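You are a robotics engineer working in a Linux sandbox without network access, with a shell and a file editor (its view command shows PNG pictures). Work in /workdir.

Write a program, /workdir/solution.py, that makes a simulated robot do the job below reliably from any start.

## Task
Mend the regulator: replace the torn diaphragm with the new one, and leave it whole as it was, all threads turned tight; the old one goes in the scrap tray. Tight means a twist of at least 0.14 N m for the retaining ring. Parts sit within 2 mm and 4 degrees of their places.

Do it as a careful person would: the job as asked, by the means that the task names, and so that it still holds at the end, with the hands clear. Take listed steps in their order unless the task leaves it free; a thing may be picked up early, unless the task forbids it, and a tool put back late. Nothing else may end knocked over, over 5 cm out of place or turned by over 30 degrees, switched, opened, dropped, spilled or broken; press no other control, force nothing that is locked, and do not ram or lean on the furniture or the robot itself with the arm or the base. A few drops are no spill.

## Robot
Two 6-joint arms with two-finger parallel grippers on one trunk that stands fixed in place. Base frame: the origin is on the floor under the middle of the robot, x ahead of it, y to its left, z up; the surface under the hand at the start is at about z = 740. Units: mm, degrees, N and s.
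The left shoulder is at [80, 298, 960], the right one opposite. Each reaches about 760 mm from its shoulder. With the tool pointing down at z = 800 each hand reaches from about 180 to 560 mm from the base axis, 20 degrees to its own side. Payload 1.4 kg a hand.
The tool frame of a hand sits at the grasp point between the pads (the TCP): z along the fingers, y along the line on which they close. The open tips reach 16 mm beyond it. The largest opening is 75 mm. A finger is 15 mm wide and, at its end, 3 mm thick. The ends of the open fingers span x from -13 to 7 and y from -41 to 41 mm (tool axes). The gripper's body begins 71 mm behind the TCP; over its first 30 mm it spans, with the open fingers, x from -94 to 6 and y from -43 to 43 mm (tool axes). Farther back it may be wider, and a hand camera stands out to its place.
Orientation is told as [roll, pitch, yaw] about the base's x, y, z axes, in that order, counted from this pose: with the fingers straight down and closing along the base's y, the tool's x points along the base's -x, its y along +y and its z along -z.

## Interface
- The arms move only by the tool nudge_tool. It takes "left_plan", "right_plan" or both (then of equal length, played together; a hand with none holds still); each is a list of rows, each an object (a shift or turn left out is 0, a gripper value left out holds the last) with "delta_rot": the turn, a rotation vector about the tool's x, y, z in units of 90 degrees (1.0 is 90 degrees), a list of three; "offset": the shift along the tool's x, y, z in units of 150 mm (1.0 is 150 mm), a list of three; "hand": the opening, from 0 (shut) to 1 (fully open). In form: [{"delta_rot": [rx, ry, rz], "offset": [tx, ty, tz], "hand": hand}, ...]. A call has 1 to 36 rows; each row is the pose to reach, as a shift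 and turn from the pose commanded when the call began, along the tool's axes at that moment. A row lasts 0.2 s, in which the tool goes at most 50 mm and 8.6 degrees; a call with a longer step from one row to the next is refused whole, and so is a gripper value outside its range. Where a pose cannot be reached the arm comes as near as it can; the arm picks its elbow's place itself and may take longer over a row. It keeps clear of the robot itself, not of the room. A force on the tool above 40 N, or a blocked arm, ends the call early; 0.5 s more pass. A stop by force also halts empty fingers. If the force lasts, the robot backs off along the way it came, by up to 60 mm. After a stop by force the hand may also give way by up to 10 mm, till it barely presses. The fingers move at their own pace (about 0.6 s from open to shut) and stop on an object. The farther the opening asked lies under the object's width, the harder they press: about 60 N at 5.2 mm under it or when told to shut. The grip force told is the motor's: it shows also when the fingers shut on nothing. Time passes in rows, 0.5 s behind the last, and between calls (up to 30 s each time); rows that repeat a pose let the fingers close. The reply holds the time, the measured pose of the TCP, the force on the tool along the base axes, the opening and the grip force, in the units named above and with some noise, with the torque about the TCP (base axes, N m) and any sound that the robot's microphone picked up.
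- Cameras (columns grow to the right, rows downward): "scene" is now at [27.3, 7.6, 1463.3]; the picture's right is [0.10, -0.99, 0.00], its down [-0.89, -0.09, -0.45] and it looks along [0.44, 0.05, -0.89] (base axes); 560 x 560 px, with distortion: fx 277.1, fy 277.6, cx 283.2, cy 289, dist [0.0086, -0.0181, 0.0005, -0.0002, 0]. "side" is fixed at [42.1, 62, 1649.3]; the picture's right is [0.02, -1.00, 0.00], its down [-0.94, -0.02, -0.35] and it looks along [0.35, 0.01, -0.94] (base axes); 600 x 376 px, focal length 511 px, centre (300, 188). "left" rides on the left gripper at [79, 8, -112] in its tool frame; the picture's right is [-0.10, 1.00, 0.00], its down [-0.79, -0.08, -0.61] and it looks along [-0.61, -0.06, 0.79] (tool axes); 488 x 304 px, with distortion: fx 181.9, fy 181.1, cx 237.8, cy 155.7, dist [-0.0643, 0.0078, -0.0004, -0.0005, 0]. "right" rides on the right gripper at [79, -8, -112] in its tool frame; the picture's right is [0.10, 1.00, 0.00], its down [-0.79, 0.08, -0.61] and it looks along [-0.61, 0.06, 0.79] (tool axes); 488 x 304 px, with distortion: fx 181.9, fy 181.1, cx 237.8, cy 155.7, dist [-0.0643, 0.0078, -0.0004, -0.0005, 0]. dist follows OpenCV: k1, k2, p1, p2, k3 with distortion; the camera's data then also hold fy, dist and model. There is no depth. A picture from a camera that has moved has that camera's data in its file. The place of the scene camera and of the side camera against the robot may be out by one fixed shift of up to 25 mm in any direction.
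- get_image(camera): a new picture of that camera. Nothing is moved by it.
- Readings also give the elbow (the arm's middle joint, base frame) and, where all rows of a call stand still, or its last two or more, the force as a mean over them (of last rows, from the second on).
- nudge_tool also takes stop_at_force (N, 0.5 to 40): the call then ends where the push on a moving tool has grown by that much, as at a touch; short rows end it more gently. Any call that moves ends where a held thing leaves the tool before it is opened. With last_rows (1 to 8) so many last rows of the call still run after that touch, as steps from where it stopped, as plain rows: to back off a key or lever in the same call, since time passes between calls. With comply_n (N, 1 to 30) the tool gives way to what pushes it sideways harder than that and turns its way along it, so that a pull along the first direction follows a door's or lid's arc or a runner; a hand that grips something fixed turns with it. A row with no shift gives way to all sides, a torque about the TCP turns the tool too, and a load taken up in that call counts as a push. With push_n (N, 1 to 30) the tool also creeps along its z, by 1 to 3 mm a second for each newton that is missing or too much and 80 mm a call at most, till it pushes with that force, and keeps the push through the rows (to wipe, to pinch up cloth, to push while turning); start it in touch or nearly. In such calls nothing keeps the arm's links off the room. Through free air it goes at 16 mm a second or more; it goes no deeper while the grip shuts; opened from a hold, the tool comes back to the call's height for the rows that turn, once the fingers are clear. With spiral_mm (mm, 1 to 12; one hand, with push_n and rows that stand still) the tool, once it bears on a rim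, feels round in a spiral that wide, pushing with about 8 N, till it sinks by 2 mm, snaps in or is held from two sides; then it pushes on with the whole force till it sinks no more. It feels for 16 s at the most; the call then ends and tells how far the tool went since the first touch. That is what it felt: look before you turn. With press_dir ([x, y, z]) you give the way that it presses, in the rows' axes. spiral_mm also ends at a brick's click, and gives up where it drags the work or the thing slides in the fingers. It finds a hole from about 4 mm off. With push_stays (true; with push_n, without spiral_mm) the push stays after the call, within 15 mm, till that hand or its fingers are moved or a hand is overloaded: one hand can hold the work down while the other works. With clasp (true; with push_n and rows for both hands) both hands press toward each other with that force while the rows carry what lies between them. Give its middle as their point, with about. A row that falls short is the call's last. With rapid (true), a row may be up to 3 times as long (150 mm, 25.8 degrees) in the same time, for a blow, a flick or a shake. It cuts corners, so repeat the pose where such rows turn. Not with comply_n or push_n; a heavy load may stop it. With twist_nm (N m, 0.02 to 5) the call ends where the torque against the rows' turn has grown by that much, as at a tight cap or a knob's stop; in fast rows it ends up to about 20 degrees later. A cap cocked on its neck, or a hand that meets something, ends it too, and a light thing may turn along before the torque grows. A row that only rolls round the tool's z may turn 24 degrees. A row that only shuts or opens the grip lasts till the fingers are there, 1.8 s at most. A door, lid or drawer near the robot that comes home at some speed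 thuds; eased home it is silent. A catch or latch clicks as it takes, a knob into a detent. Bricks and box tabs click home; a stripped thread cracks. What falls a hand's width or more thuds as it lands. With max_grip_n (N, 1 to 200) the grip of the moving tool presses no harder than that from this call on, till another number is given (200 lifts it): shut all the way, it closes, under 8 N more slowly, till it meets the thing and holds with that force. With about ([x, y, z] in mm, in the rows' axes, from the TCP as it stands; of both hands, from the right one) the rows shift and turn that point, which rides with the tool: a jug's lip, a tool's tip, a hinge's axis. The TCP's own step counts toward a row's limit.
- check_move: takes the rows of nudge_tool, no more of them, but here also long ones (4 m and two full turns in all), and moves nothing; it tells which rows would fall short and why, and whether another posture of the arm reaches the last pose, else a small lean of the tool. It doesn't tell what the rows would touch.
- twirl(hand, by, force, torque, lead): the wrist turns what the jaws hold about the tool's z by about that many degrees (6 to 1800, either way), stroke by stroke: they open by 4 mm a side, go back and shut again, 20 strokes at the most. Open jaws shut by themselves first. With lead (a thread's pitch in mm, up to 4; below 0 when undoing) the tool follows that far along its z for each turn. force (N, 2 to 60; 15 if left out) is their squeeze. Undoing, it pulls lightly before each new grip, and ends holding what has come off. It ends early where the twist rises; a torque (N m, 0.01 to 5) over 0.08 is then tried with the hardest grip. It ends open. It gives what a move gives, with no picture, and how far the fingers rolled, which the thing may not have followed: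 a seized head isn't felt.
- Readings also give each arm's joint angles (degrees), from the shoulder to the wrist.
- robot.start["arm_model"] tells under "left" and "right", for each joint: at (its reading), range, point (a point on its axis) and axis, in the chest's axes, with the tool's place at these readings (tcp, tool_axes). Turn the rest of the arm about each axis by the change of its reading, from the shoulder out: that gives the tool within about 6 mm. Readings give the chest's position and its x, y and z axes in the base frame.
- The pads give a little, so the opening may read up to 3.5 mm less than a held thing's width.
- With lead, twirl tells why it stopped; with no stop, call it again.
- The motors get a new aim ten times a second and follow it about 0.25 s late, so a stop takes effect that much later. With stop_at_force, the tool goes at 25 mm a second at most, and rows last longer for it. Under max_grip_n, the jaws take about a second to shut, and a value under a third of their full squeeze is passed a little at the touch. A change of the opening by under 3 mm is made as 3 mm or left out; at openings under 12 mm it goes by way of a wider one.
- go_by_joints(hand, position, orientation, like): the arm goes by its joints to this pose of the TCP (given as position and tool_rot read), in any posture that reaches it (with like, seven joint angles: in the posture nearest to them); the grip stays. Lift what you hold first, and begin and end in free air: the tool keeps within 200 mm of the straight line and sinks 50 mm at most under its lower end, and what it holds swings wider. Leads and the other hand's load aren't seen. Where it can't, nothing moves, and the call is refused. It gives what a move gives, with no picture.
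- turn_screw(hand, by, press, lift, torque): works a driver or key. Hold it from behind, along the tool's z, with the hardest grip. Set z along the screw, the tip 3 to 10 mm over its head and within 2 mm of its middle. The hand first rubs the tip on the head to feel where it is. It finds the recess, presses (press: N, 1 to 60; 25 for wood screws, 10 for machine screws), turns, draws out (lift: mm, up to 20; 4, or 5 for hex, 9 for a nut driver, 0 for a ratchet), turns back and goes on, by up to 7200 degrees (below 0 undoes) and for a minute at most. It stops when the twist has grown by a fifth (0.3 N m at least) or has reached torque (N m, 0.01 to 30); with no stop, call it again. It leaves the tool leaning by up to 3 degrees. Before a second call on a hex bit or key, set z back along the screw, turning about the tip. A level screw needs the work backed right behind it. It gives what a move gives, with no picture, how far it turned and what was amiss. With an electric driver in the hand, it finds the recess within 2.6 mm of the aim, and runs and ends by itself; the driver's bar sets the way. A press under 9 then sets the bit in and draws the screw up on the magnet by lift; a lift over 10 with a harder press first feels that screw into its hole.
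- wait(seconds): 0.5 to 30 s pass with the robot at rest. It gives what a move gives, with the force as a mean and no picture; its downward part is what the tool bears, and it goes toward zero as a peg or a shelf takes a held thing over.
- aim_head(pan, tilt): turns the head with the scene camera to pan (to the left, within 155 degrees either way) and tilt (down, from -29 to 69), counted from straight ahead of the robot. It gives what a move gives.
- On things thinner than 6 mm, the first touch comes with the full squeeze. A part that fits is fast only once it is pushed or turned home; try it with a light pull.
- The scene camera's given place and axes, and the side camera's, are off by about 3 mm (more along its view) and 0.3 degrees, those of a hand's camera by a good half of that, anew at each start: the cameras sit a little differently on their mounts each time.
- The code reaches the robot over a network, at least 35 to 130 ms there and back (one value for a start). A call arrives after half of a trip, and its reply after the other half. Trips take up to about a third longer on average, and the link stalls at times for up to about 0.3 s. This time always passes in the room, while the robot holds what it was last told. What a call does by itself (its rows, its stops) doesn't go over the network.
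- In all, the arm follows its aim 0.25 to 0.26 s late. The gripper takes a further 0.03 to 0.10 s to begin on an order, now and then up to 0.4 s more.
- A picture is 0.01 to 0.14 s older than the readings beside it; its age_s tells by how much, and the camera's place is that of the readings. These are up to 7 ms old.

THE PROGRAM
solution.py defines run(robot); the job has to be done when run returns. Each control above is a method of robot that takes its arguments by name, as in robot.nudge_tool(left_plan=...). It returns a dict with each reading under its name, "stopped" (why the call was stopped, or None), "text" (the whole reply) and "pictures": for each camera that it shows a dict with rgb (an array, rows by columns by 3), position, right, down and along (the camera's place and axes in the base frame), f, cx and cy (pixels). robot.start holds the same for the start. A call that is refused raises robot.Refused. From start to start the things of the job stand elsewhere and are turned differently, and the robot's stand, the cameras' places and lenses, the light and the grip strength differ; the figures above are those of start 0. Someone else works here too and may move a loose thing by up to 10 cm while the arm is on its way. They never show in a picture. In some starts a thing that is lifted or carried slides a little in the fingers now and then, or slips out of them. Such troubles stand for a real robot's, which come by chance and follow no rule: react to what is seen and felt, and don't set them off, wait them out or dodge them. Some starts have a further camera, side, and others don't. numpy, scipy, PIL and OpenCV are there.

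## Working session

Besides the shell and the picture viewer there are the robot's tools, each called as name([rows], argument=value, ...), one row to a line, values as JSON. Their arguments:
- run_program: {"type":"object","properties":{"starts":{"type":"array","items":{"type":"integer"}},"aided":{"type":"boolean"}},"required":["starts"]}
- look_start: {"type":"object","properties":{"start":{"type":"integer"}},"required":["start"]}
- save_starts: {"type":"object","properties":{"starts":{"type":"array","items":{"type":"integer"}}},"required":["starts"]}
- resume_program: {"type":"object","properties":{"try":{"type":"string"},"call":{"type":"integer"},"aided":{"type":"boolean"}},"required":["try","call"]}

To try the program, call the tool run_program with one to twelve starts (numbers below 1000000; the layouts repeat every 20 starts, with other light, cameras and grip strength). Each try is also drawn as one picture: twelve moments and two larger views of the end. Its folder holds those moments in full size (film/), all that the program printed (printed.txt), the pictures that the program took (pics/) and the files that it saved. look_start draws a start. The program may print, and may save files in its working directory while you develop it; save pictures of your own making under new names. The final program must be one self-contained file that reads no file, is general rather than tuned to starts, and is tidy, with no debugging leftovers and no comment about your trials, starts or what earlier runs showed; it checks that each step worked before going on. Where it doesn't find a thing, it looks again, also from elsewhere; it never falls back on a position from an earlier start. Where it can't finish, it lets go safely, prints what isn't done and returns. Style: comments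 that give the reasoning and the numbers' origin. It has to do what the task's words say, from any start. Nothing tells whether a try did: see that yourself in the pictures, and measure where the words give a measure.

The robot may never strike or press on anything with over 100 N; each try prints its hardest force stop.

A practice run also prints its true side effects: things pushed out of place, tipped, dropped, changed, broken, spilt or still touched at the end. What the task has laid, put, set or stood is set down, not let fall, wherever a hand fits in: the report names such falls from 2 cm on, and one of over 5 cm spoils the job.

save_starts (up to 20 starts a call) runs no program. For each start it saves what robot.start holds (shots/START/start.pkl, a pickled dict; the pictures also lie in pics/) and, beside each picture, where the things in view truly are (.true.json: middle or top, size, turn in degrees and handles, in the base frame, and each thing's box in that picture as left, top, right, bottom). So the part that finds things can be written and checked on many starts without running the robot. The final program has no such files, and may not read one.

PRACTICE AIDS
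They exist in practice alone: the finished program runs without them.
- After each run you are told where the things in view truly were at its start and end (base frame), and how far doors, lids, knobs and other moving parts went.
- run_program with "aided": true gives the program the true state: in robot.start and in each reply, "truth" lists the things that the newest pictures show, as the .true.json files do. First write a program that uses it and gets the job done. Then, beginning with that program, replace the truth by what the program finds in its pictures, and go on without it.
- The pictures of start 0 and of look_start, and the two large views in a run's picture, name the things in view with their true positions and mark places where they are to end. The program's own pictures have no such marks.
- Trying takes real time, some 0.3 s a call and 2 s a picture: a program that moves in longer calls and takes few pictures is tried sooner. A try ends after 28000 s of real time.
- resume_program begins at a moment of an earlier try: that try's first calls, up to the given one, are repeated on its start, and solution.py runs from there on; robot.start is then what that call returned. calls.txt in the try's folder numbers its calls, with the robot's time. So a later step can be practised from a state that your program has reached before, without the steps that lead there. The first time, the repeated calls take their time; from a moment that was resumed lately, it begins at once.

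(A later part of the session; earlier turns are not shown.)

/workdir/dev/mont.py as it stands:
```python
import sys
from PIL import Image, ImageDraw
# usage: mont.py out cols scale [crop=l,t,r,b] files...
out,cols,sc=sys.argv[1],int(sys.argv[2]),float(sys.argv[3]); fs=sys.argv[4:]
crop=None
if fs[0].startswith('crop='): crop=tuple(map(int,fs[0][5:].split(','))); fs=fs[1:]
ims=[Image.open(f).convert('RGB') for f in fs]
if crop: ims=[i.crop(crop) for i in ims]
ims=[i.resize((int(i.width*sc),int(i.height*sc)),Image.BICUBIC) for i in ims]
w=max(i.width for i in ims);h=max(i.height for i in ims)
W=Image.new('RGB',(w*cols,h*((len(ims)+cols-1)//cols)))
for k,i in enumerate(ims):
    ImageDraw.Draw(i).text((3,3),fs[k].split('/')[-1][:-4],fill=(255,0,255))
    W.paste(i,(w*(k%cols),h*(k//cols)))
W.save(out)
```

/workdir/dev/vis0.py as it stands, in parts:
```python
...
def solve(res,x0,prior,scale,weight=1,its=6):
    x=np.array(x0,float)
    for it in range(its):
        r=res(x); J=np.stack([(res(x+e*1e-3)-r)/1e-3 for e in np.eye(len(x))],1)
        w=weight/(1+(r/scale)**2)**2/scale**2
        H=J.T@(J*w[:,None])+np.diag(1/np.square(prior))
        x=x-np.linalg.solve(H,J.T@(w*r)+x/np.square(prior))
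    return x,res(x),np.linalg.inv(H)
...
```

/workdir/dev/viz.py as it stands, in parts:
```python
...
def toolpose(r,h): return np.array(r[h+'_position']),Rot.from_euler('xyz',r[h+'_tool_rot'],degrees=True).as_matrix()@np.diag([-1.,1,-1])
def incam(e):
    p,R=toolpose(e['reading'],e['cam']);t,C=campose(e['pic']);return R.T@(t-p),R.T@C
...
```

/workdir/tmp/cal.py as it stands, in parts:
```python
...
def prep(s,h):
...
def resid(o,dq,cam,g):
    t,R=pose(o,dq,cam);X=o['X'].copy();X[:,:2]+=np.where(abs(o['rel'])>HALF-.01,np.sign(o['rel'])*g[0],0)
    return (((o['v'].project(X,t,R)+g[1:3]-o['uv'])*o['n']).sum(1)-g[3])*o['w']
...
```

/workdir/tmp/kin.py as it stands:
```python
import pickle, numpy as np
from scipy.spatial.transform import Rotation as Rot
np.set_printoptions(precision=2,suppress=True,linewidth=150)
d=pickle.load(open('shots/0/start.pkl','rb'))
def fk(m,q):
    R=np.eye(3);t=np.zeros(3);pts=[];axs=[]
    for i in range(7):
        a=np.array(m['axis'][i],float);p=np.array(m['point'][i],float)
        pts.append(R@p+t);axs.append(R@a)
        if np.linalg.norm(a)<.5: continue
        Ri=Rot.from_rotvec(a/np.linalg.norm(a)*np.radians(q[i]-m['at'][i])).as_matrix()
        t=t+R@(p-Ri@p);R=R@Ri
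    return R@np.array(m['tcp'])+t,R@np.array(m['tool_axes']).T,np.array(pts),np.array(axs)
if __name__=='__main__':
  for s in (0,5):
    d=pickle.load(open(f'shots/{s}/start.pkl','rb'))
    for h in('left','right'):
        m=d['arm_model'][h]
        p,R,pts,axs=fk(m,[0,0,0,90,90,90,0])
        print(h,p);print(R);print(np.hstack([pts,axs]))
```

```bash
cd /workdir; ls runs/005_start17/pics; python dev/mont.py tmp/a.png 2 1.6 $(ls runs/005_start17/pics/*_left.png runs/005_start17/pics/*_right.png | grep -v 000_ | head -6)
```

```text
000_left.json
000_left.png
000_right.json
000_right.png
000_scene.json
000_scene.png
000_side.json
000_side.png
005_left.json
005_left.png
008_left.json
008_left.png
012_left.json
012_left.png
018_right.json
018_right.png
023_right.json
023_right.png
028_right.json
028_right.png
029_scene.json
029_scene.png
030_side.json
030_side.png
032_right.json
032_right.png
033_scene.json
033_scene.png
034_side.json
034_side.png
036_right.json
036_right.png
037_scene.json
037_scene.png
038_side.json
038_side.png
040_right.json
040_right.png
041_scene.json
041_scene.png
042_side.json
042_side.png
044_right.json
044_right.png
045_scene.json
045_scene.png
046_side.json
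046_side.png
```

View /workdir/tmp/a.png

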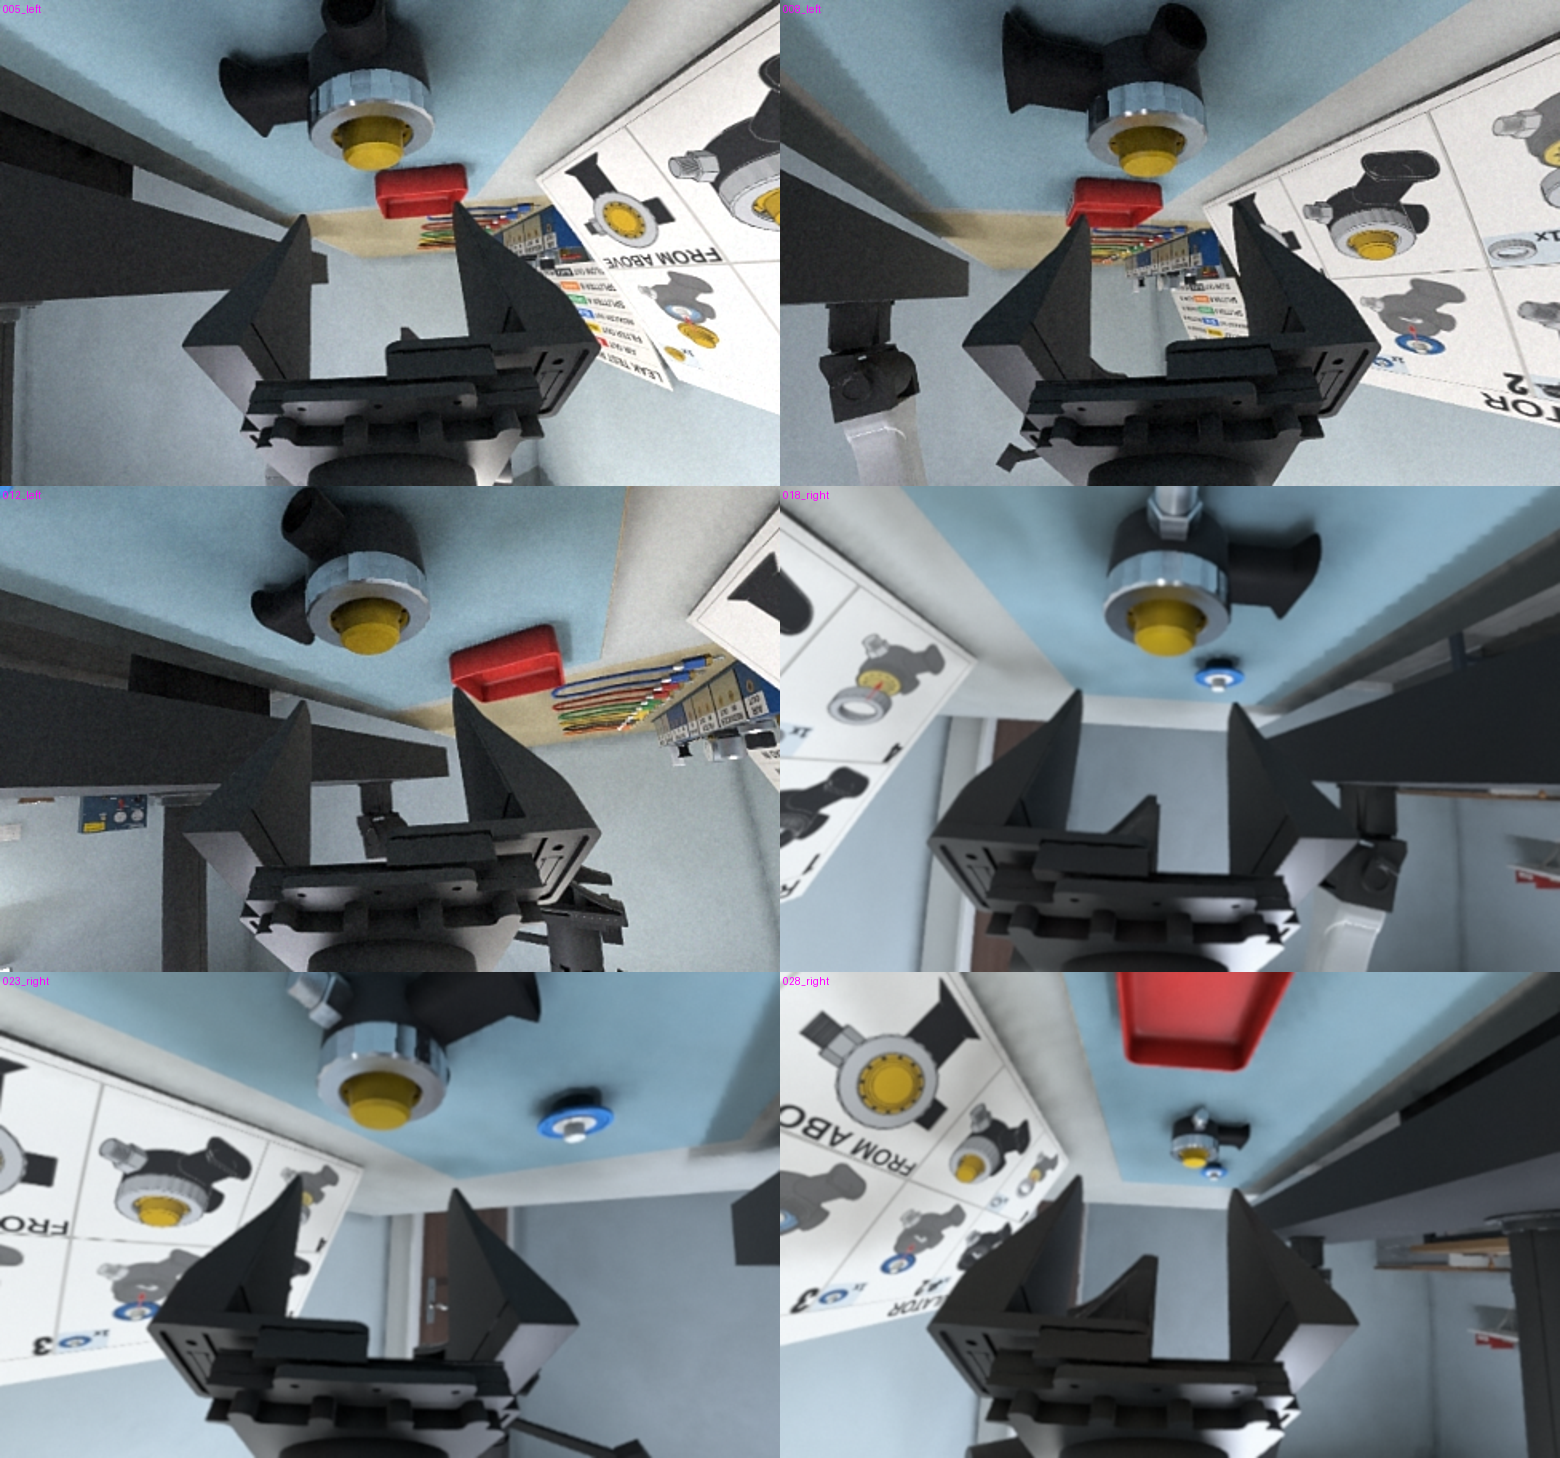

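```bash
cd /workdir; cat > tmp/cal3.py <<'EOF'
import sys; sys.path.insert(0,'/workdir/tmp')
from cal import *
import time
def jac(o,dq,cam,g):
    r=resid(o,dq,cam,g);x=np.r_[dq,cam,g]
    return r,np.stack([(resid(o,(x+e*1e-3)[:6],(x+e*1e-3)[6:12],(x+e*1e-3)[12:])-r)/1e-3 for e in np.eye(16)],1)
def fit(O,feat,pri,se,its=6):
    # dq = feat(o) @ a + e_i
    N=len(O);na=len(pri);x=np.zeros(na+10+6*N);P=np.r_[pri,[2]*3,[.25]*3,[1]*4,np.tile(se,N)]
    for it in range(its):
        H=np.diag(1/P**2);b=x/P**2;rs=[];cost=(x**2/P**2).sum()
        for i,o in enumerate(O):
            F=feat(o);k=na+10+6*i
            r,Jm=jac(o,F@x[:na]+x[k:k+6],x[na:na+6],x[na+6:na+10])
            Jf=np.zeros((len(r),len(x)));Jf[:,:na]=Jm[:,:6]@F;Jf[:,na:na+10]=Jm[:,6:];Jf[:,k:k+6]=Jm[:,:6]
            sc=.3 if it>1 else 3
            w=1/(1+(r/sc)**2)/sc**2/4
            H+=Jf.T@(Jf*w[:,None]);b+=Jf.T@(w*r);rs.append(np.sqrt(np.mean(r**2)));cost+=np.log(1+(r/sc)**2).sum()/4
        x=x-np.linalg.solve(H,b)
    C=np.linalg.inv(H)
    return x,np.sqrt(np.diag(C)),np.array(rs),cost+np.linalg.slogdet(H)[1]+2*np.log(P).sum()
if __name__=='__main__':
  for s,h in ((0,'left'),(7,'left'),(11,'right'),(12,'right'),(3,'right')):
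    O=prep(s,h)[:15];N=len(O)
    x,sd,rs,c=fit(O,lambda o:np.eye(6),[3]*6,[.3]*6)
    print(s,h,'off',x[:6],'cam',x[6:12],'g',x[12:16],'cost',c)
    e=x[16:].reshape(N,6);se=sd[16:].reshape(N,6)
    for i,o in enumerate(O): print('  ',e[i],'sd',se[i],'dq',np.round(o['q']-O[i-1]['q']).astype(int),'tau',o['tau'][1:],'%.2f'%rs[i])
EOF
time python tmp/cal3.py
```

```text
0 left off [ 1.16 -1.4   1.89 -3.04  1.76  0.56] cam [ 0.15 -1.85 -1.5  -0.04  0.09  0.06] g [-2.39 -0.32 -0.2   0.46] cost 432.50851732047227
   [ 0.05 -0.21  0.03  0.14  0.    0.15] sd [0.16 0.17 0.2  0.18 0.14 0.17] dq [ 11   1 -23  21   0   0] tau [ 6.73  4.86  0.46  0.   -0.  ] 0.09
   [-0.03 -0.09  0.03  0.17  0.15  0.02] sd [0.17 0.15 0.19 0.19 0.17 0.16] dq [  5   8  -2 -14   0   0] tau [ 7.81  4.89  0.64  0.   -0.  ] 0.08
   [-0.04  0.03  0.01  0.02  0.09 -0.05] sd [0.18 0.23 0.22 0.24 0.19 0.2 ] dq [ 0  4  3 -7  0  0] tau [ 8.03  4.66  0.64  0.   -0.  ] 0.08
   [-0.06  0.02  0.08  0.09  0.08 -0.02] sd [0.21 0.23 0.22 0.25 0.21 0.21] dq [ 1  1 -1  4 12 34] tau [ 8.03  4.58  0.56 -0.08 -0.  ] 4.96
   [ 0.07  0.04  0.03  0.04  0.08 -0.14] sd [0.18 0.23 0.23 0.24 0.19 0.2 ] dq [ -1  -1   1  -3 -11 -33] tau [ 7.99  4.61  0.62 -0.01 -0.  ] 0.08
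   [ 0.06  0.09 -0.06  0.08  0.18  0.04] sd [0.2  0.16 0.22 0.21 0.18 0.18] dq [ -2   0  -2   4 -13 -36] tau [ 8.02  4.62  0.56  0.08 -0.  ] 0.13
   [-0.05  0.05  0.03 -0.    0.12 -0.06] sd [0.18 0.23 0.22 0.24 0.19 0.2 ] dq [ 1  0  2 -4 11 34] tau [ 7.99  4.61  0.62  0.01 -0.  ] 0.07
   [ 0.   -0.01 -0.05  0.09  0.21 -0.3 ] sd [0.19 0.23 0.22 0.25 0.22 0.18] dq [  0  -9  18 -24   1   1] tau [ 6.77  4.53  0.93 -0.   -0.  ] 0.10
   [ 0.11  0.02 -0.09  0.08 -0.03 -0.02] sd [0.19 0.15 0.18 0.2  0.13 0.18] dq [-3  4 -3 20  0  0] tau [ 6.8   4.    0.48 -0.   -0.  ] 0.09
   [ 0.13 -0.02  0.04  0.03 -0.05  0.01] sd [0.19 0.18 0.22 0.22 0.19 0.21] dq [-1  1 -2  6  9 48] tau [ 6.82  3.92  0.36 -0.06 -0.  ] 0.13
   [-0.12 -0.04 -0.04  0.02  0.04  0.15] sd [0.21 0.16 0.22 0.22 0.18 0.2 ] dq [  2   0   0   0 -17 -96] tau [ 6.84  3.9   0.36  0.06 -0.  ] 0.11
   [-0.24  0.02  0.03 -0.29 -0.15 -0.13] sd [0.18 0.17 0.2  0.22 0.13 0.21] dq [-13   9 -17  22 -16  35] tau [ 7.96  3.95  0.04  0.17 -0.  ] 0.10
   [-0.04  0.15 -0.04 -0.14 -0.32  0.22] sd [0.14 0.16 0.19 0.2  0.14 0.19] dq [21  0  0 -1 48 24] tau [ 7.95  3.97  0.06 -0.16  0.  ] 0.08
   [ 0.15  0.21 -0.   -0.46 -0.26  0.2 ] sd [0.12 0.15 0.19 0.18 0.12 0.13] dq [-10   8  -6   4 -23 -11] tau [ 8.64  3.78 -0.07 -0.    0.  ] 0.10
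   [ 0.05 -0.28  0.02  0.13 -0.13 -0.08] sd [0.14 0.14 0.18 0.21 0.11 0.15] dq [-11 -26  31 -27  -1  -1] tau [ 5.78  4.04  0.44  0.   -0.  ] 0.06
7 left off [-2.04  2.25 -1.72  3.22 -0.94  1.65] cam [-2.16  2.24 -0.67  0.25  0.13 -0.09] g [-1.72 -0.76  0.    0.78] cost 489.2208703065403
   [-0.1   0.07  0.14 -0.   -0.13  0.06] sd [0.16 0.17 0.21 0.18 0.14 0.17] dq [  8   1 -23  21   0   2] tau [ 7.53  4.92  0.47  0.   -0.  ] 0.09
   [ 0.04 -0.04  0.19  0.1  -0.13  0.04] sd [0.18 0.14 0.2  0.18 0.17 0.16] dq [  3   9  -4 -12   0   1] tau [ 8.67  4.97  0.64  0.   -0.  ] 0.10
   [ 0.01 -0.05  0.11  0.1  -0.08 -0.02] sd [0.18 0.14 0.2  0.18 0.17 0.16] dq [ 0  4  3 -7  0  0] tau [ 8.92  4.8   0.65  0.   -0.  ] 0.13
   [-0.04  0.14 -0.03 -0.14 -0.03  0.02] sd [0.18 0.16 0.23 0.21 0.21 0.21] dq [ 1  1 -2  5 12 35] tau [ 8.97  4.73  0.55 -0.08 -0.  ] 0.10
   [ 0.11 -0.    0.13  0.11 -0.09 -0.05] sd [0.18 0.14 0.2  0.18 0.17 0.16] dq [ -1  -1   3  -5 -12 -34] tau [ 8.86  4.73  0.63 -0.   -0.  ] 0.13
   [ 0.17 -0.06  0.09  0.25 -0.06  0.02] sd [0.19 0.16 0.23 0.19 0.19 0.18] dq [ -1   0  -2   5 -12 -35] tau [ 8.9   4.75  0.57  0.08 -0.  ] 0.10
   [ 0.03 -0.02  0.15  0.05 -0.12  0.02] sd [0.18 0.14 0.2  0.18 0.17 0.16] dq [ 1  0  2 -4 11 34] tau [ 8.85  4.73  0.62  0.   -0.  ] 0.12
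   [ 0.12  0.25  0.15 -0.16 -0.36 -0.07] sd [0.19 0.17 0.2  0.21 0.19 0.15] dq [  0 -10  19 -25   1   0] tau [ 7.6   4.64  0.94 -0.   -0.  ] 0.14
   [ 0.04 -0.06  0.07  0.   -0.01 -0.04] sd [0.2  0.14 0.2  0.18 0.14 0.19] dq [-2  6 -8 24 -1 -2] tau [ 7.99  4.25  0.47  0.   -0.  ] 0.15
   [ 0.11 -0.12 -0.09  0.07 -0.13 -0.2 ] sd [0.22 0.2  0.22 0.22 0.18 0.22] dq [-2  2 -1  4  9 47] tau [ 8.08  4.14  0.37 -0.06 -0.  ] 0.11
   [-0.09  0.03 -0.02 -0.02  0.09  0.04] sd [0.21 0.16 0.24 0.21 0.19 0.21] dq [  2   0   0   1 -18 -96] tau [ 8.03  4.11  0.35  0.06 -0.  ] 0.12
   [ 0.07 -0.37 -0.27  0.34  0.5   0.19] sd [0.19 0.18 0.22 0.2  0.13 0.22] dq [-11  10 -20  23 -15  36] tau [ 9.22  4.2   0.04  0.17 -0.  ] 0.17
   [-0.43  0.16 -0.15 -0.48  0.09 -0.04] sd [0.16 0.16 0.22 0.2  0.17 0.22] dq [20 -2  4 -4 48 23] tau [ 8.95  4.17  0.08 -0.17  0.  ] 0.25
   [ 0.05 -0.08 -0.42  0.02  0.53  0.26] sd [0.13 0.16 0.2  0.17 0.13 0.15] dq [ -9   9 -10   6 -23 -10] tau [ 9.78  4.07 -0.06 -0.01  0.  ] 0.12
   [-0.11  0.17 -0.06 -0.22 -0.08 -0.22] sd [0.13 0.13 0.18 0.18 0.11 0.13] dq [ -9 -29  39 -30  -2  -1] tau [ 6.63  4.14  0.43  0.   -0.  ] 0.09
11 right off [ 0.64 -2.01  3.08 -2.98  1.03  1.37] cam [ 2.29  1.45 -0.94  0.08  0.09 -0.04] g [-1.78  0.07 -0.61  0.39] cost 447.6051930942781
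   [-0.05 -0.17 -0.01  0.09 -0.06  0.09] sd [0.14 0.15 0.21 0.17 0.14 0.15] dq [18 -8 -6 13 -1  0] tau [ 9.88  5.03  0.47  0.   -0.  ] 0.07
   [-0.06 -0.08  0.13  0.09  0.03  0.  ] sd [0.15 0.14 0.21 0.18 0.16 0.15] dq [  5   7  -4 -10   0   0] tau [10.69  5.17  0.63  0.   -0.  ] 0.09
   [ 0.01 -0.02  0.1   0.04  0.07 -0.08] sd [0.16 0.14 0.21 0.18 0.18 0.18] dq [ 0  2  4 -7  0  0] tau [10.81  5.09  0.64  0.   -0.  ] 0.08
   [ 0.16  0.05  0.   -0.    0.14  0.03] sd [0.16 0.14 0.23 0.19 0.17 0.16] dq [ -1   2  -2   4 -11 -34] tau [10.89  5.02  0.57  0.08 -0.  ] 0.08
   [-0.07  0.02  0.09  0.02  0.08 -0.06] sd [0.16 0.14 0.21 0.18 0.17 0.17] dq [ 0 -1  2 -4 11 34] tau [10.85  5.05  0.62  0.   -0.  ] 0.09
   [-0.04  0.08  0.07  0.04  0.04 -0.01] sd [0.16 0.21 0.24 0.25 0.21 0.22] dq [ 1  0 -2  4 12 35] tau [10.84  5.04  0.57 -0.08 -0.  ] 0.15
   [ 0.12  0.06  0.09  0.    0.06 -0.12] sd [0.15 0.13 0.21 0.18 0.16 0.16] dq [ -1   0   3  -4 -11 -34] tau [10.83  5.04  0.62 -0.   -0.  ] 0.09
   [ 0.08 -0.1  -0.04  0.27  0.14 -0.32] sd [0.17 0.21 0.24 0.2  0.22 0.18] dq [  0 -12  25 -29   0   0] tau [ 9.55  5.    0.94  0.   -0.  ] 0.09
   [ 0.1   0.07 -0.2  -0.01 -0.06 -0.07] sd [0.18 0.13 0.2  0.21 0.14 0.17] dq [-3  4 -5 23  0  0] tau [ 9.6   4.57  0.48 -0.   -0.  ] 0.09
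   [-0.1  -0.06 -0.1  -0.06  0.04  0.07] sd [0.2  0.15 0.23 0.23 0.18 0.2 ] dq [  0   1  -2   6  -9 -48] tau [ 9.63  4.46  0.36  0.06 -0.  ] 0.12
   [ 0.02 -0.01 -0.04  0.   -0.03 -0.02] sd [0.14 0.15 0.23 0.22 0.19 0.2 ] dq [-2  0  1 -1 18 96] tau [ 9.61  4.44  0.37 -0.06 -0.  ] 0.09
   [ 0.04  0.22 -0.06 -0.19 -0.25  0.35] sd [0.13 0.15 0.21 0.19 0.14 0.18] dq [  8  11 -24  25  16 -38] tau [10.72  4.52  0.08 -0.17  0.  ] 0.11
   [-0.14 -0.02 -0.07 -0.18  0.03 -0.09] sd [0.18 0.15 0.22 0.21 0.13 0.2 ] dq [-17   0   0   0 -49 -19] tau [10.72  4.5   0.08  0.17 -0.  ] 0.08
   [ 0.14  0.14 -0.01 -0.34  0.01  0.36] sd [0.14 0.15 0.24 0.18 0.13 0.14] dq [  8  10 -15  10  24   9] tau [11.39  4.44 -0.06  0.    0.  ] 0.16
   [-0.2  -0.22  0.07  0.19 -0.21 -0.12] sd [0.13 0.17 0.22 0.25 0.14 0.18] dq [-18 -17  25 -29   1   1] tau [10.41  4.77  0.44 -0.   -0.  ] 0.06
12 right off [ 0.42  0.13 -0.11  0.73  2.49  2.47] cam [-1.17  1.28 -0.67 -0.06  0.13 -0.02] g [-1.32  0.41  0.23  0.29] cost 451.4785719533021
   [ 0.06 -0.14  0.11  0.13 -0.04  0.04] sd [0.19 0.19 0.21 0.19 0.15 0.18] dq [ 23  -1 -20  20  -2  -1] tau [7.44 4.9  0.47 0.   0.  ] 0.11
   [-0.05 -0.08  0.11  0.11 -0.05 -0.03] sd [0.17 0.15 0.2  0.18 0.17 0.15] dq [  4   8  -3 -12   1   0] tau [ 8.5   4.96  0.64 -0.    0.  ] 0.13
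   [ 0.18 -0.03  0.03  0.11 -0.03 -0.07] sd [0.17 0.14 0.19 0.17 0.17 0.15] dq [ 0  3  4 -7  0  0] tau [ 8.61  4.76  0.65 -0.    0.  ] 0.13
   [ 0.11 -0.01  0.04  0.18  0.07 -0.09] sd [0.17 0.16 0.23 0.18 0.19 0.17] dq [ -2   2  -2   4 -12 -34] tau [8.72 4.69 0.56 0.08 0.  ] 0.13
   [-0.04 -0.01  0.09  0.06  0.01  0.01] sd [0.17 0.13 0.19 0.17 0.17 0.15] dq [ 1  0  2 -4 11 34] tau [8.69 4.7  0.62 0.   0.  ] 0.13
   [-0.12  0.01  0.02  0.06  0.03  0.02] sd [0.17 0.22 0.23 0.24 0.2  0.22] dq [ 1  0 -2  4 12 35] tau [ 8.69  4.71  0.57 -0.08  0.  ] 0.10
   [ 0.07 -0.04  0.1   0.13 -0.01 -0.09] sd [0.17 0.14 0.19 0.17 0.17 0.15] dq [ -1   0   2  -4 -11 -35] tau [ 8.67  4.73  0.63 -0.    0.  ] 0.11
   [ 0.18 -0.01  0.05  0.13 -0.07 -0.09] sd [0.17 0.17 0.2  0.19 0.19 0.14] dq [  0 -10  19 -25  -1   0] tau [7.42 4.63 0.94 0.   0.  ] 0.10
   [ 0.05 -0.02  0.05 -0.02 -0.03 -0.08] sd [0.19 0.14 0.2  0.19 0.15 0.18] dq [-3  7 -7 22 -1 -3] tau [7.8  4.16 0.48 0.01 0.  ] 0.13
   [-0.1   0.05 -0.   -0.04  0.03  0.06] sd [0.21 0.17 0.24 0.21 0.2  0.21] dq [  0   1  -3   7  -8 -49] tau [7.88 4.11 0.35 0.06 0.  ] 0.15
   [ 0.06  0.13 -0.07 -0.11 -0.02 -0.04] sd [0.18 0.17 0.23 0.23 0.19 0.24] dq [-1  0  1  0 16 96] tau [ 7.81  4.06  0.34 -0.05  0.  ] 0.11
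   [-0.22  0.2  -0.07 -0.29 -0.03  0.12] sd [0.17 0.18 0.23 0.2  0.17 0.23] dq [ 10   8 -16  18  20 -35] tau [ 8.84  4.17  0.11 -0.18  0.  ] 0.23
   [-0.04 -0.05 -0.17 -0.08  0.16  0.04] sd [0.18 0.18 0.22 0.19 0.14 0.2 ] dq [-20   2  -3   4 -50 -23] tau [ 8.98  4.15  0.04  0.16 -0.  ] 0.16
   [-0.19  0.08 -0.15 -0.29  0.12  0.2 ] sd [0.16 0.16 0.22 0.17 0.13 0.16] dq [10  8 -7  4 24 11] tau [ 9.64  4.02 -0.07  0.   -0.  ] 0.15
   [ 0.04 -0.07 -0.13 -0.08 -0.13  0.03] sd [0.16 0.19 0.21 0.24 0.14 0.19] dq [-23 -26  35 -30   1   3] tau [ 6.84  4.21  0.45 -0.01  0.  ] 0.09
3 right off [ 1.21 -2.87  3.77 -4.44  0.61 -2.67] cam [ 3.42  2.45  0.64 -0.03  0.2  -0.11] g [-0.87 -0.06 -0.33 -0.11] cost 457.3179591155118
   [ 0.   -0.44 -0.02  0.3  -0.03  0.08] sd [0.17 0.17 0.22 0.19 0.16 0.17] dq [ 20  -5 -13  16  -1   0] tau [ 9.41  5.02  0.48  0.   -0.  ] 0.07
   [-0.07 -0.05  0.08  0.11  0.05 -0.07] sd [0.16 0.14 0.21 0.18 0.17 0.14] dq [  3   9  -6 -10   0   0] tau [10.45  5.15  0.63  0.   -0.  ] 0.08
   [-0.07 -0.01  0.08  0.04  0.15 -0.04] sd [0.16 0.13 0.2  0.18 0.16 0.14] dq [ 0  2  4 -7  0  0] tau [10.54  5.05  0.64  0.   -0.  ] 0.07
   [ 0.15  0.11 -0.04 -0.1   0.18  0.04] sd [0.16 0.15 0.23 0.19 0.18 0.16] dq [ -1   1  -1   4 -11 -34] tau [10.55  4.96  0.56  0.08 -0.  ] 0.08
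   [-0.08  0.04  0.06  0.02  0.14 -0.04] sd [0.16 0.13 0.2  0.18 0.16 0.14] dq [ 1  0  2 -4 11 33] tau [10.54  5.    0.62  0.   -0.  ] 0.07
   [-0.03  0.09  0.05 -0.03  0.07 -0.02] sd [0.16 0.21 0.24 0.24 0.21 0.21] dq [ 1  1 -4  5 12 35] tau [10.61  5.02  0.57 -0.08 -0.  ] 0.09
   [ 0.12  0.02  0.05  0.05  0.15 -0.1 ] sd [0.16 0.13 0.2  0.18 0.16 0.14] dq [ -1  -1   4  -6 -11 -34] tau [10.52  5.    0.62 -0.   -0.  ] 0.08
   [ 0.11 -0.06 -0.2   0.28  0.33 -0.31] sd [0.16 0.16 0.21 0.2  0.19 0.14] dq [  0 -12  23 -27  -1   0] tau [ 9.28  4.95  0.94  0.   -0.  ] 0.10
   [ 0.12 -0.12 -0.03  0.03 -0.01 -0.09] sd [0.18 0.14 0.2  0.21 0.15 0.17] dq [-1  4 -5 23  0  0] tau [ 9.28  4.51  0.47  0.   -0.  ] 0.08
   [-0.06 -0.01 -0.12  0.    0.06  0.12] sd [0.2  0.15 0.23 0.22 0.19 0.19] dq [  0   1   0   4  -9 -48] tau [ 9.27  4.37  0.37  0.06 -0.  ] 0.08
   [ 0.16  0.18 -0.13 -0.24 -0.02 -0.02] sd [0.17 0.16 0.23 0.22 0.2  0.24] dq [-1  0  0  1 18 97] tau [ 9.28  4.38  0.36 -0.06 -0.  ] 0.13
   [ 0.04  0.12  0.1   0.05 -0.43  0.46] sd [0.14 0.16 0.22 0.19 0.15 0.17] dq [  8  10 -21  23  16 -38] tau [10.34  4.45  0.08 -0.17 -0.  ] 0.08
   [-0.15  0.02  0.07 -0.31 -0.22 -0.11] sd [0.18 0.16 0.22 0.2  0.13 0.2 ] dq [-17   0   1   0 -48 -20] tau [10.32  4.42  0.07  0.16  0.  ] 0.17
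   [ 0.08  0.32  0.01 -0.37 -0.33  0.14] sd [0.17 0.16 0.24 0.19 0.13 0.17] dq [  8  10 -13   9  23   9] tau [11.05  4.36 -0.06  0.    0.  ] 0.20
   [-0.31 -0.22  0.09  0.12 -0.1  -0.07] sd [0.15 0.18 0.22 0.24 0.15 0.19] dq [-20 -20  30 -31   1   1] tau [ 9.5   4.59  0.43 -0.   -0.  ] 0.07
real	0m1.578s
user	0m2.690s
sys	0m0.084s
```

```bash
cd /workdir; cat > tmp/cal4.py <<'EOF'
from cal3 import *
I=np.eye(6)
OS=[]
for s in (0,3,7,11,12):
  for h in ('left','right'):
    O=prep(s,h)[:15]
    for i,o in enumerate(O): o['d']=np.tanh((o['q']-O[i-1]['q'])/1.) if i else np.zeros(6); o['qq']=o['q']-np.mean([k['q'] for k in O],0); o['tt']=o['tau']-np.mean([k['tau'] for k in O],0)
    OS.append([o for o in O if np.std(resid(o,np.zeros(6),np.zeros(6),np.zeros(4)))>=0 and len(o['X'])>30])
M={'off':([],[]),'tau':([lambda o:o['tt']],[.3]),'q':([lambda o:o['qq']/57],[1]),'d':([lambda o:o['d']],[.2]),'sgn':([lambda o:np.tanh(o['tau']/.1)],[.3]),
 'q+tau':([lambda o:o['qq']/57,lambda o:o['tt']],[1,.3]),'q+d':([lambda o:o['qq']/57,lambda o:o['d']],[1,.2]),'q+sgn':([lambda o:o['qq']/57,lambda o:np.tanh(o['tau']/.1)],[1,.3]),
 'tau+sgn':([lambda o:o['tt'],lambda o:np.tanh(o['tau']/.1)],[.3,.3]),
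 'sc':([lambda o:np.sin(np.radians(o['q'])),lambda o:np.cos(np.radians(o['q']))],[1,1])}
for name,(fs,ps) in M.items():
    out=[]
    for se in (.04,.1,.2):
        out.append(sum(fit(O,lambda o:np.hstack([I]+[np.diag(f(o)) for f in fs]),np.repeat([3]+ps,6),[se]*6)[3] for O in OS))
    print(name,np.array(out),flush=True)
EOF
time python tmp/cal4.py
```

```text
off [4763.04 4044.26 4239.28]
tau [4096.05 3916.98 4223.65]
q [4253.99 4012.4  4283.16]
d [4531.89 4074.84 4296.37]
sgn [4414.29 3990.84 4227.07]
q+tau [4043.19 3973.   4285.55]
q+d [4206.66 4071.94 4347.7 ]
q+sgn [4176.29 4002.08 4284.92]
tau+sgn [4067.11 3915.23 4226.41]
sc [4221.92 4025.69 4296.72]
real	0m59.483s
user	1m57.740s
sys	0m0.220s
```

```bash
cd /workdir; cat > tmp/cal5.py <<'EOF'
from cal3 import *
I=np.eye(6)
K=[];S=[]
for s in (0,3,7,11,12):
  for h in ('left','right'):
    O=prep(s,h)[:15]
    for i,o in enumerate(O): o['tt']=o['tau']-np.array([0,9,4.6,.5,0,0])
    x,sd,rs,c=fit(O,lambda o:np.hstack([I,np.diag(o['tt']),np.diag(np.tanh(o['tau']/.1))]),np.r_[[3]*6,.01,.3,.3,1,1,.01,.01,.01,.01,.3,.3,.01],[.08]*6)
    print(s,h,'off',x[:6],'k',x[7:11],'b',x[15:17],'cam',x[18:24],'g',x[24:28],'max rms %.2f'%rs.max())
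    K.append(np.r_[x[7:11],x[15:17]]);S.append(np.r_[sd[7:11],sd[15:17]])
print(np.mean(K,0),np.std(K,0),np.mean(S,0),sd[:6],sd[18:28])
EOF
time python tmp/cal5.py
```

```text
0 left off [ 0.75 -1.29  1.56 -2.76  1.51  0.15] k [ 0.18 -0.22  0.82  0.22] b [0.24 0.11] cam [ 1.45 -3.9  -0.11 -0.06  0.12  0.13] g [-2.32 -1.   -0.69  0.09] max rms 4.93
0 right off [ 0.7   0.91 -1.7   1.72  3.92 -1.98] k [ 0.02  0.01  0.74 -0.19] b [0.05 0.11] cam [ 0.64  2.33 -0.77  0.03  0.15 -0.09] g [-0.34 -0.08 -0.65  0.46] max rms 0.58
3 left off [-0.75 -1.33  1.75 -1.98 -2.7  -2.64] k [ 0.15 -0.14  1.04  0.74] b [-0.    0.18] cam [ 1.96 -1.14 -1.11  0.09  0.03  0.06] g [-1.85 -0.41 -0.52  0.51] max rms 0.19
3 right off [ 0.74 -2.98  3.18 -3.86  0.29 -3.09] k [ 0.27 -0.43  0.91  0.65] b [0.07 0.15] cam [ 5.33  4.38  2.03  0.05  0.34 -0.18] g [-1.05 -0.03 -1.44 -0.25] max rms 0.56
7 left off [-1.71  2.27 -1.48  3.19 -0.75  2.08] k [-0.16  0.51  0.47  0.5 ] b [-0.16 -0.02] cam [-3.41  4.61 -0.88  0.25  0.18 -0.18] g [-2.08  0.46 -0.1   1.34] max rms 2.21
7 right off [-0.39  0.26  0.06 -0.08  0.18  0.04] k [ 0.11  0.04  0.86 -0.26] b [0.08 0.05] cam [-1.37  2.2   1.54 -0.19  0.23 -0.07] g [-1.35  0.17 -0.76  0.18] max rms 0.18
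11 left off [ 0.05  0.02  0.01 -0.09  0.56  0.52] k [0.01 0.12 0.63 0.32] b [0.07 0.2 ] cam [-1.49 -0.45  3.    0.07  0.15  0.01] g [-1.8  -0.43 -0.15  0.93] max rms 0.12
11 right off [ 0.39 -2.27  2.74 -2.44  0.83  1.16] k [ 0.18 -0.15  1.04  0.46] b [0.02 0.19] cam [ 3.17  1.98  1.29  0.18  0.04 -0.06] g [-2.25 -0.43 -1.29  0.15] max rms 0.24
12 left off [-0.73  0.5  -0.17  1.09 -0.23 -1.29] k [0.02 0.22 0.74 0.12] b [-0.06  0.03] cam [ 1.25  0.65 -1.41  0.02  0.11 -0.01] g [-2.24 -0.16 -0.54  0.66] max rms 0.24
12 right off [ 0.43  0.2  -0.16  0.8   2.47  2.52] k [0.03 0.16 0.65 0.19] b [0.05 0.08] cam [-1.69  1.22  0.21 -0.03  0.28 -0.02] g [-1.65  0.06 -0.18  0.62] max rms 0.54
[0.08 0.01 0.79 0.28 0.04 0.11] [0.12 0.25 0.17 0.31 0.1  0.07] [0.04 0.12 0.24 0.83 0.11 0.17] [0.1  0.22 0.25 0.28 0.11 0.26] [0.73 0.79 1.14 0.11 0.15 0.24 0.5  0.4  0.49 0.32]
real	0m2.713s
user	0m4.966s
sys	0m0.088s
```

```bash
cd /workdir; cat > tmp/s.py <<'EOF'
import sys; sys.path.insert(0,'dev'); sys.path.insert(0,'tmp')
from viz import *
from kin import fk
for s in (0,7):
    L=pickle.load(open(f'runs/007_start{s}/log.pkl','rb'))
    am=L[0]['arm_model']
    if s==0: print(am['left']); print({k:v for k,v in am.items() if k not in('left','right')}); print(L[1]['reading'].keys()); print({k:v for k,v in L[1]['pic'].items() if k!='rgb'})
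    for e in L[1:39:3]:
        h=e['cam'];r=e['reading'];p,R,_,_=fk(am[h],r[h+'_joint angles'])
        C=np.array(r['chest axes']).T;p=C@p+r['chest position'];R=C@R
        p1,R1=toolpose(r,h)
        t,Rc=incam(e)
        print(s,h,p1-p,np.degrees(Rot.from_matrix(R1@R.T).as_rotvec()),'cam',t,Rot.from_matrix(Rc).as_euler('xyz',degrees=True),r['chest position'],r['chest axes'][0])
EOF
python tmp/s.py
```

```text
{'at': [6.87, 11.0, 0.01, 88.3, 81.11, 89.95, 6.95], 'range': [[-148.0, 173.0], [-88.0, 118.0], [0.0, 0.0], [2.0, 175.0], [-88.0, 88.0], [2.0, 178.0], [-118.0, 118.0]], 'point': [[60.0, 300.0, -40.9], [79.9, 297.6, 0.0], [79.9, 297.6, 0.0], [129.9, 291.6, 259.1], [379.6, 261.5, 278.7], [418.2, 256.9, 204.5], [378.8, 261.6, 169.4]], 'axis': [[0.0, 0.0, -1.0], [0.1195, 0.9928, 0.0], [0.0, 0.0, 0.0], [0.1195, 0.9928, 0.0], [0.1195, 0.9928, 0.0], [0.9928, -0.1195, -0.0073], [0.0073, 0.0, 1.0]], 'slides': [False, False, False, False, False, False, False], 'tcp': [333.8, 261.5, 38.8], 'tool_axes': [[-1.0, -0.0016, 0.0073], [-0.0016, 1.0, 0.0], [-0.0073, 0.0, -1.0]]}
{}
dict_keys(['stopped', 'text', 'time_s', 'left_position', 'left_tool_rot', 'left_force', 'left_mean force', 'left_wrist_torque', 'left_width', 'left_grasp_force', 'left_joint angles', 'left_elbow', 'right_position', 'right_tool_rot', 'right_force', 'right_mean force', 'right_wrist_torque', 'right_width', 'right_grasp_force', 'right_joint angles', 'right_elbow', "left joints allow a turn about the tool's z of", 'chest position', 'chest axes', 'head pan, tilt', 'truth'])
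{'position': array([265. , 189. , 995.6]), 'right': array([0.58, 0.81, 0.02]), 'down': array([ 0.51, -0.39,  0.77]), 'along': array([ 0.63, -0.44, -0.64]), 'f': 181.9, 'cx': 237.8, 'cy': 155.7, 'fy': 181.1, 'dist': array([-0.06,  0.01, -0.  , -0.  ,  0.  ]), 'model': 'radial', 'age_s': 0.046}
0 left [ 0.29 -0.37  0.4 ] [-0.07 -0.08 -0.01] cam [  79.01    7.06 -112.39] [-37.71  -0.    95.58] [-0.1, 0.1, 960.0] [1.0, 0.0, 0.0]
0 left [ 0.09 -0.04 -0.21] [-0.03  0.03 -0.06] cam [  79.32    7.53 -112.43] [-37.71   0.01  95.58] [-0.1, 0.1, 960.0] [1.0, 0.0, 0.0]
0 left [ 0.32 -0.24  0.38] [-0.04 -0.09 -0.07] cam [  78.86    7.14 -112.35] [-37.72  -0.05  95.52] [-0.1, 0.1, 960.0] [1.0, 0.0, 0.0]
0 left [ 0.26 -0.26  0.15] [-0.03 -0.07  0.05] cam [  79.31    7.69 -112.36] [-37.67   0.01  95.62] [-0.1, 0.1, 960.0] [1.0, 0.0, 0.0]
0 left [ 0.4  -0.34  0.04] [-0.04 -0.03 -0.04] cam [  79.3     7.23 -112.42] [-37.77  -0.03  95.6 ] [-0.1, 0.1, 960.0] [1.0, 0.0, 0.0]
0 left [ 0.06 -0.03 -0.08] [ 0.02 -0.01  0.  ] cam [  79.33    7.06 -112.6 ] [-37.7   -0.07  95.57] [-0.1, 0.1, 960.0] [1.0, 0.0, 0.0]
0 left [-0.06 -0.2  -0.03] [ 0.02 -0.01  0.  ] cam [  79.28    7.14 -112.59] [-37.69  -0.07  95.62] [-0.1, 0.1, 960.0] [1.0, 0.0, 0.0]
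0 right [-0.4   0.18 -0.53] [-0.09  0.04  0.07] cam [  79.03   -8.71 -112.37] [-37.76   0.05  84.41] [-0.1, 0.1, 960.0] [1.0, 0.0, 0.0]
0 right [ 0.32 -0.02  0.26] [ 0.11 -0.01 -0.03] cam [  78.26   -7.97 -112.27] [-37.71  -0.05  84.4 ] [-0.1, 0.1, 960.0] [1.0, 0.0, 0.0]
0 right [0.64 0.2  0.51] [ 0.05 -0.11 -0.02] cam [  78.88   -8.24 -112.49] [-37.7    0.03  84.38] [-0.1, 0.1, 960.0] [1.0, 0.0, 0.0]
0 right [ 0.19 -0.16 -0.02] [ 0.05 -0.    0.02] cam [  78.72   -8.12 -112.19] [-37.67  -0.03  84.35] [-0.1, 0.1, 960.0] [1.0, 0.0, 0.0]
0 right [ 0.23  0.24 -0.23] [0.  0.  0.1] cam [  78.76   -8.19 -112.45] [-37.71  -0.05  84.41] [-0.1, 0.1, 960.0] [1.0, 0.0, 0.0]
0 right [ 0.41 -0.    0.08] [ 0.06 -0.08  0.01] cam [  78.26   -7.97 -112.42] [-37.72  -0.03  84.44] [-0.1, 0.1, 960.0] [1.0, 0.0, 0.0]
7 left [-0.1   0.23 -0.24] [-0.02  0.04  0.13] cam [  79.51    7.46 -112.47] [-37.7   -0.02  95.66] [0.1, -0.0, 960.0] [1.0, 0.0, 0.0]
7 left [ 0.04  0.37 -0.44] [0.05 0.03 0.14] cam [  79.82    7.67 -112.87] [-37.7   -0.07  95.67] [0.1, -0.0, 960.0] [1.0, 0.0, 0.0]
7 left [ 0.11 -0.13  0.54] [-0.12 -0.01 -0.  ] cam [  79.41    7.2  -112.41] [-37.68   0.    95.64] [0.1, -0.0, 960.0] [1.0, 0.0, 0.0]
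7 left [-0.24  0.25  0.34] [ 0.03  0.03 -0.  ] cam [  79.65    7.88 -112.22] [-37.75   0.01  95.66] [0.1, -0.0, 960.0] [1.0, 0.0, 0.0]
7 left [ 0.18 -0.32 -0.1 ] [-0.07  0.04  0.  ] cam [  79.67    7.31 -112.72] [-37.7    0.01  95.65] [0.1, -0.0, 960.0] [1.0, 0.0, 0.0]
7 left [0.09 0.06 0.1 ] [0.03 0.   0.08] cam [  79.61    7.33 -112.2 ] [-37.73  -0.05  95.64] [0.1, -0.0, 960.0] [1.0, 0.0, 0.0]
7 left [ 0.09  0.24 -0.09] [ 0.05  0.01 -0.02] cam [  79.45    7.52 -112.63] [-37.74  -0.03  95.61] [0.1, -0.0, 960.0] [1.0, 0.0, 0.0]
7 right [ 0.15 -0.1   0.09] [-0.   -0.01  0.01] cam [  79.28   -8.45 -112.57] [-37.75   0.02  84.46] [0.1, -0.0, 960.0] [1.0, 0.0, 0.0]
7 right [-0.05  0.15  0.19] [ 0.04  0.04 -0.07] cam [  78.89   -8.71 -112.19] [-37.75   0.05  84.4 ] [0.1, -0.0, 960.0] [1.0, 0.0, 0.0]
7 right [-0.05 -0.08  0.02] [-0.01 -0.12 -0.01] cam [  79.03   -8.7  -112.5 ] [-37.69   0.09  84.46] [0.1, -0.0, 960.0] [1.0, 0.0, 0.0]
7 right [ 0.03 -0.31 -0.25] [-0.02  0.02 -0.02] cam [  79.32   -8.38 -112.08] [-37.71   0.01  84.39] [0.1, -0.0, 960.0] [1.0, 0.0, 0.0]
7 right [-0.29 -0.14  0.09] [0.02 0.01 0.01] cam [  78.5    -8.27 -112.44] [-37.69   0.01  84.47] [0.1, -0.0, 960.0] [1.0, 0.0, 0.0]
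7 right [-0.17 -0.55 -0.26] [-0.04 -0.01  0.  ] cam [  78.66   -8.51 -112.36] [-37.7    0.04  84.48] [0.1, -0.0, 960.0] [1.0, 0.0, 0.0]
```

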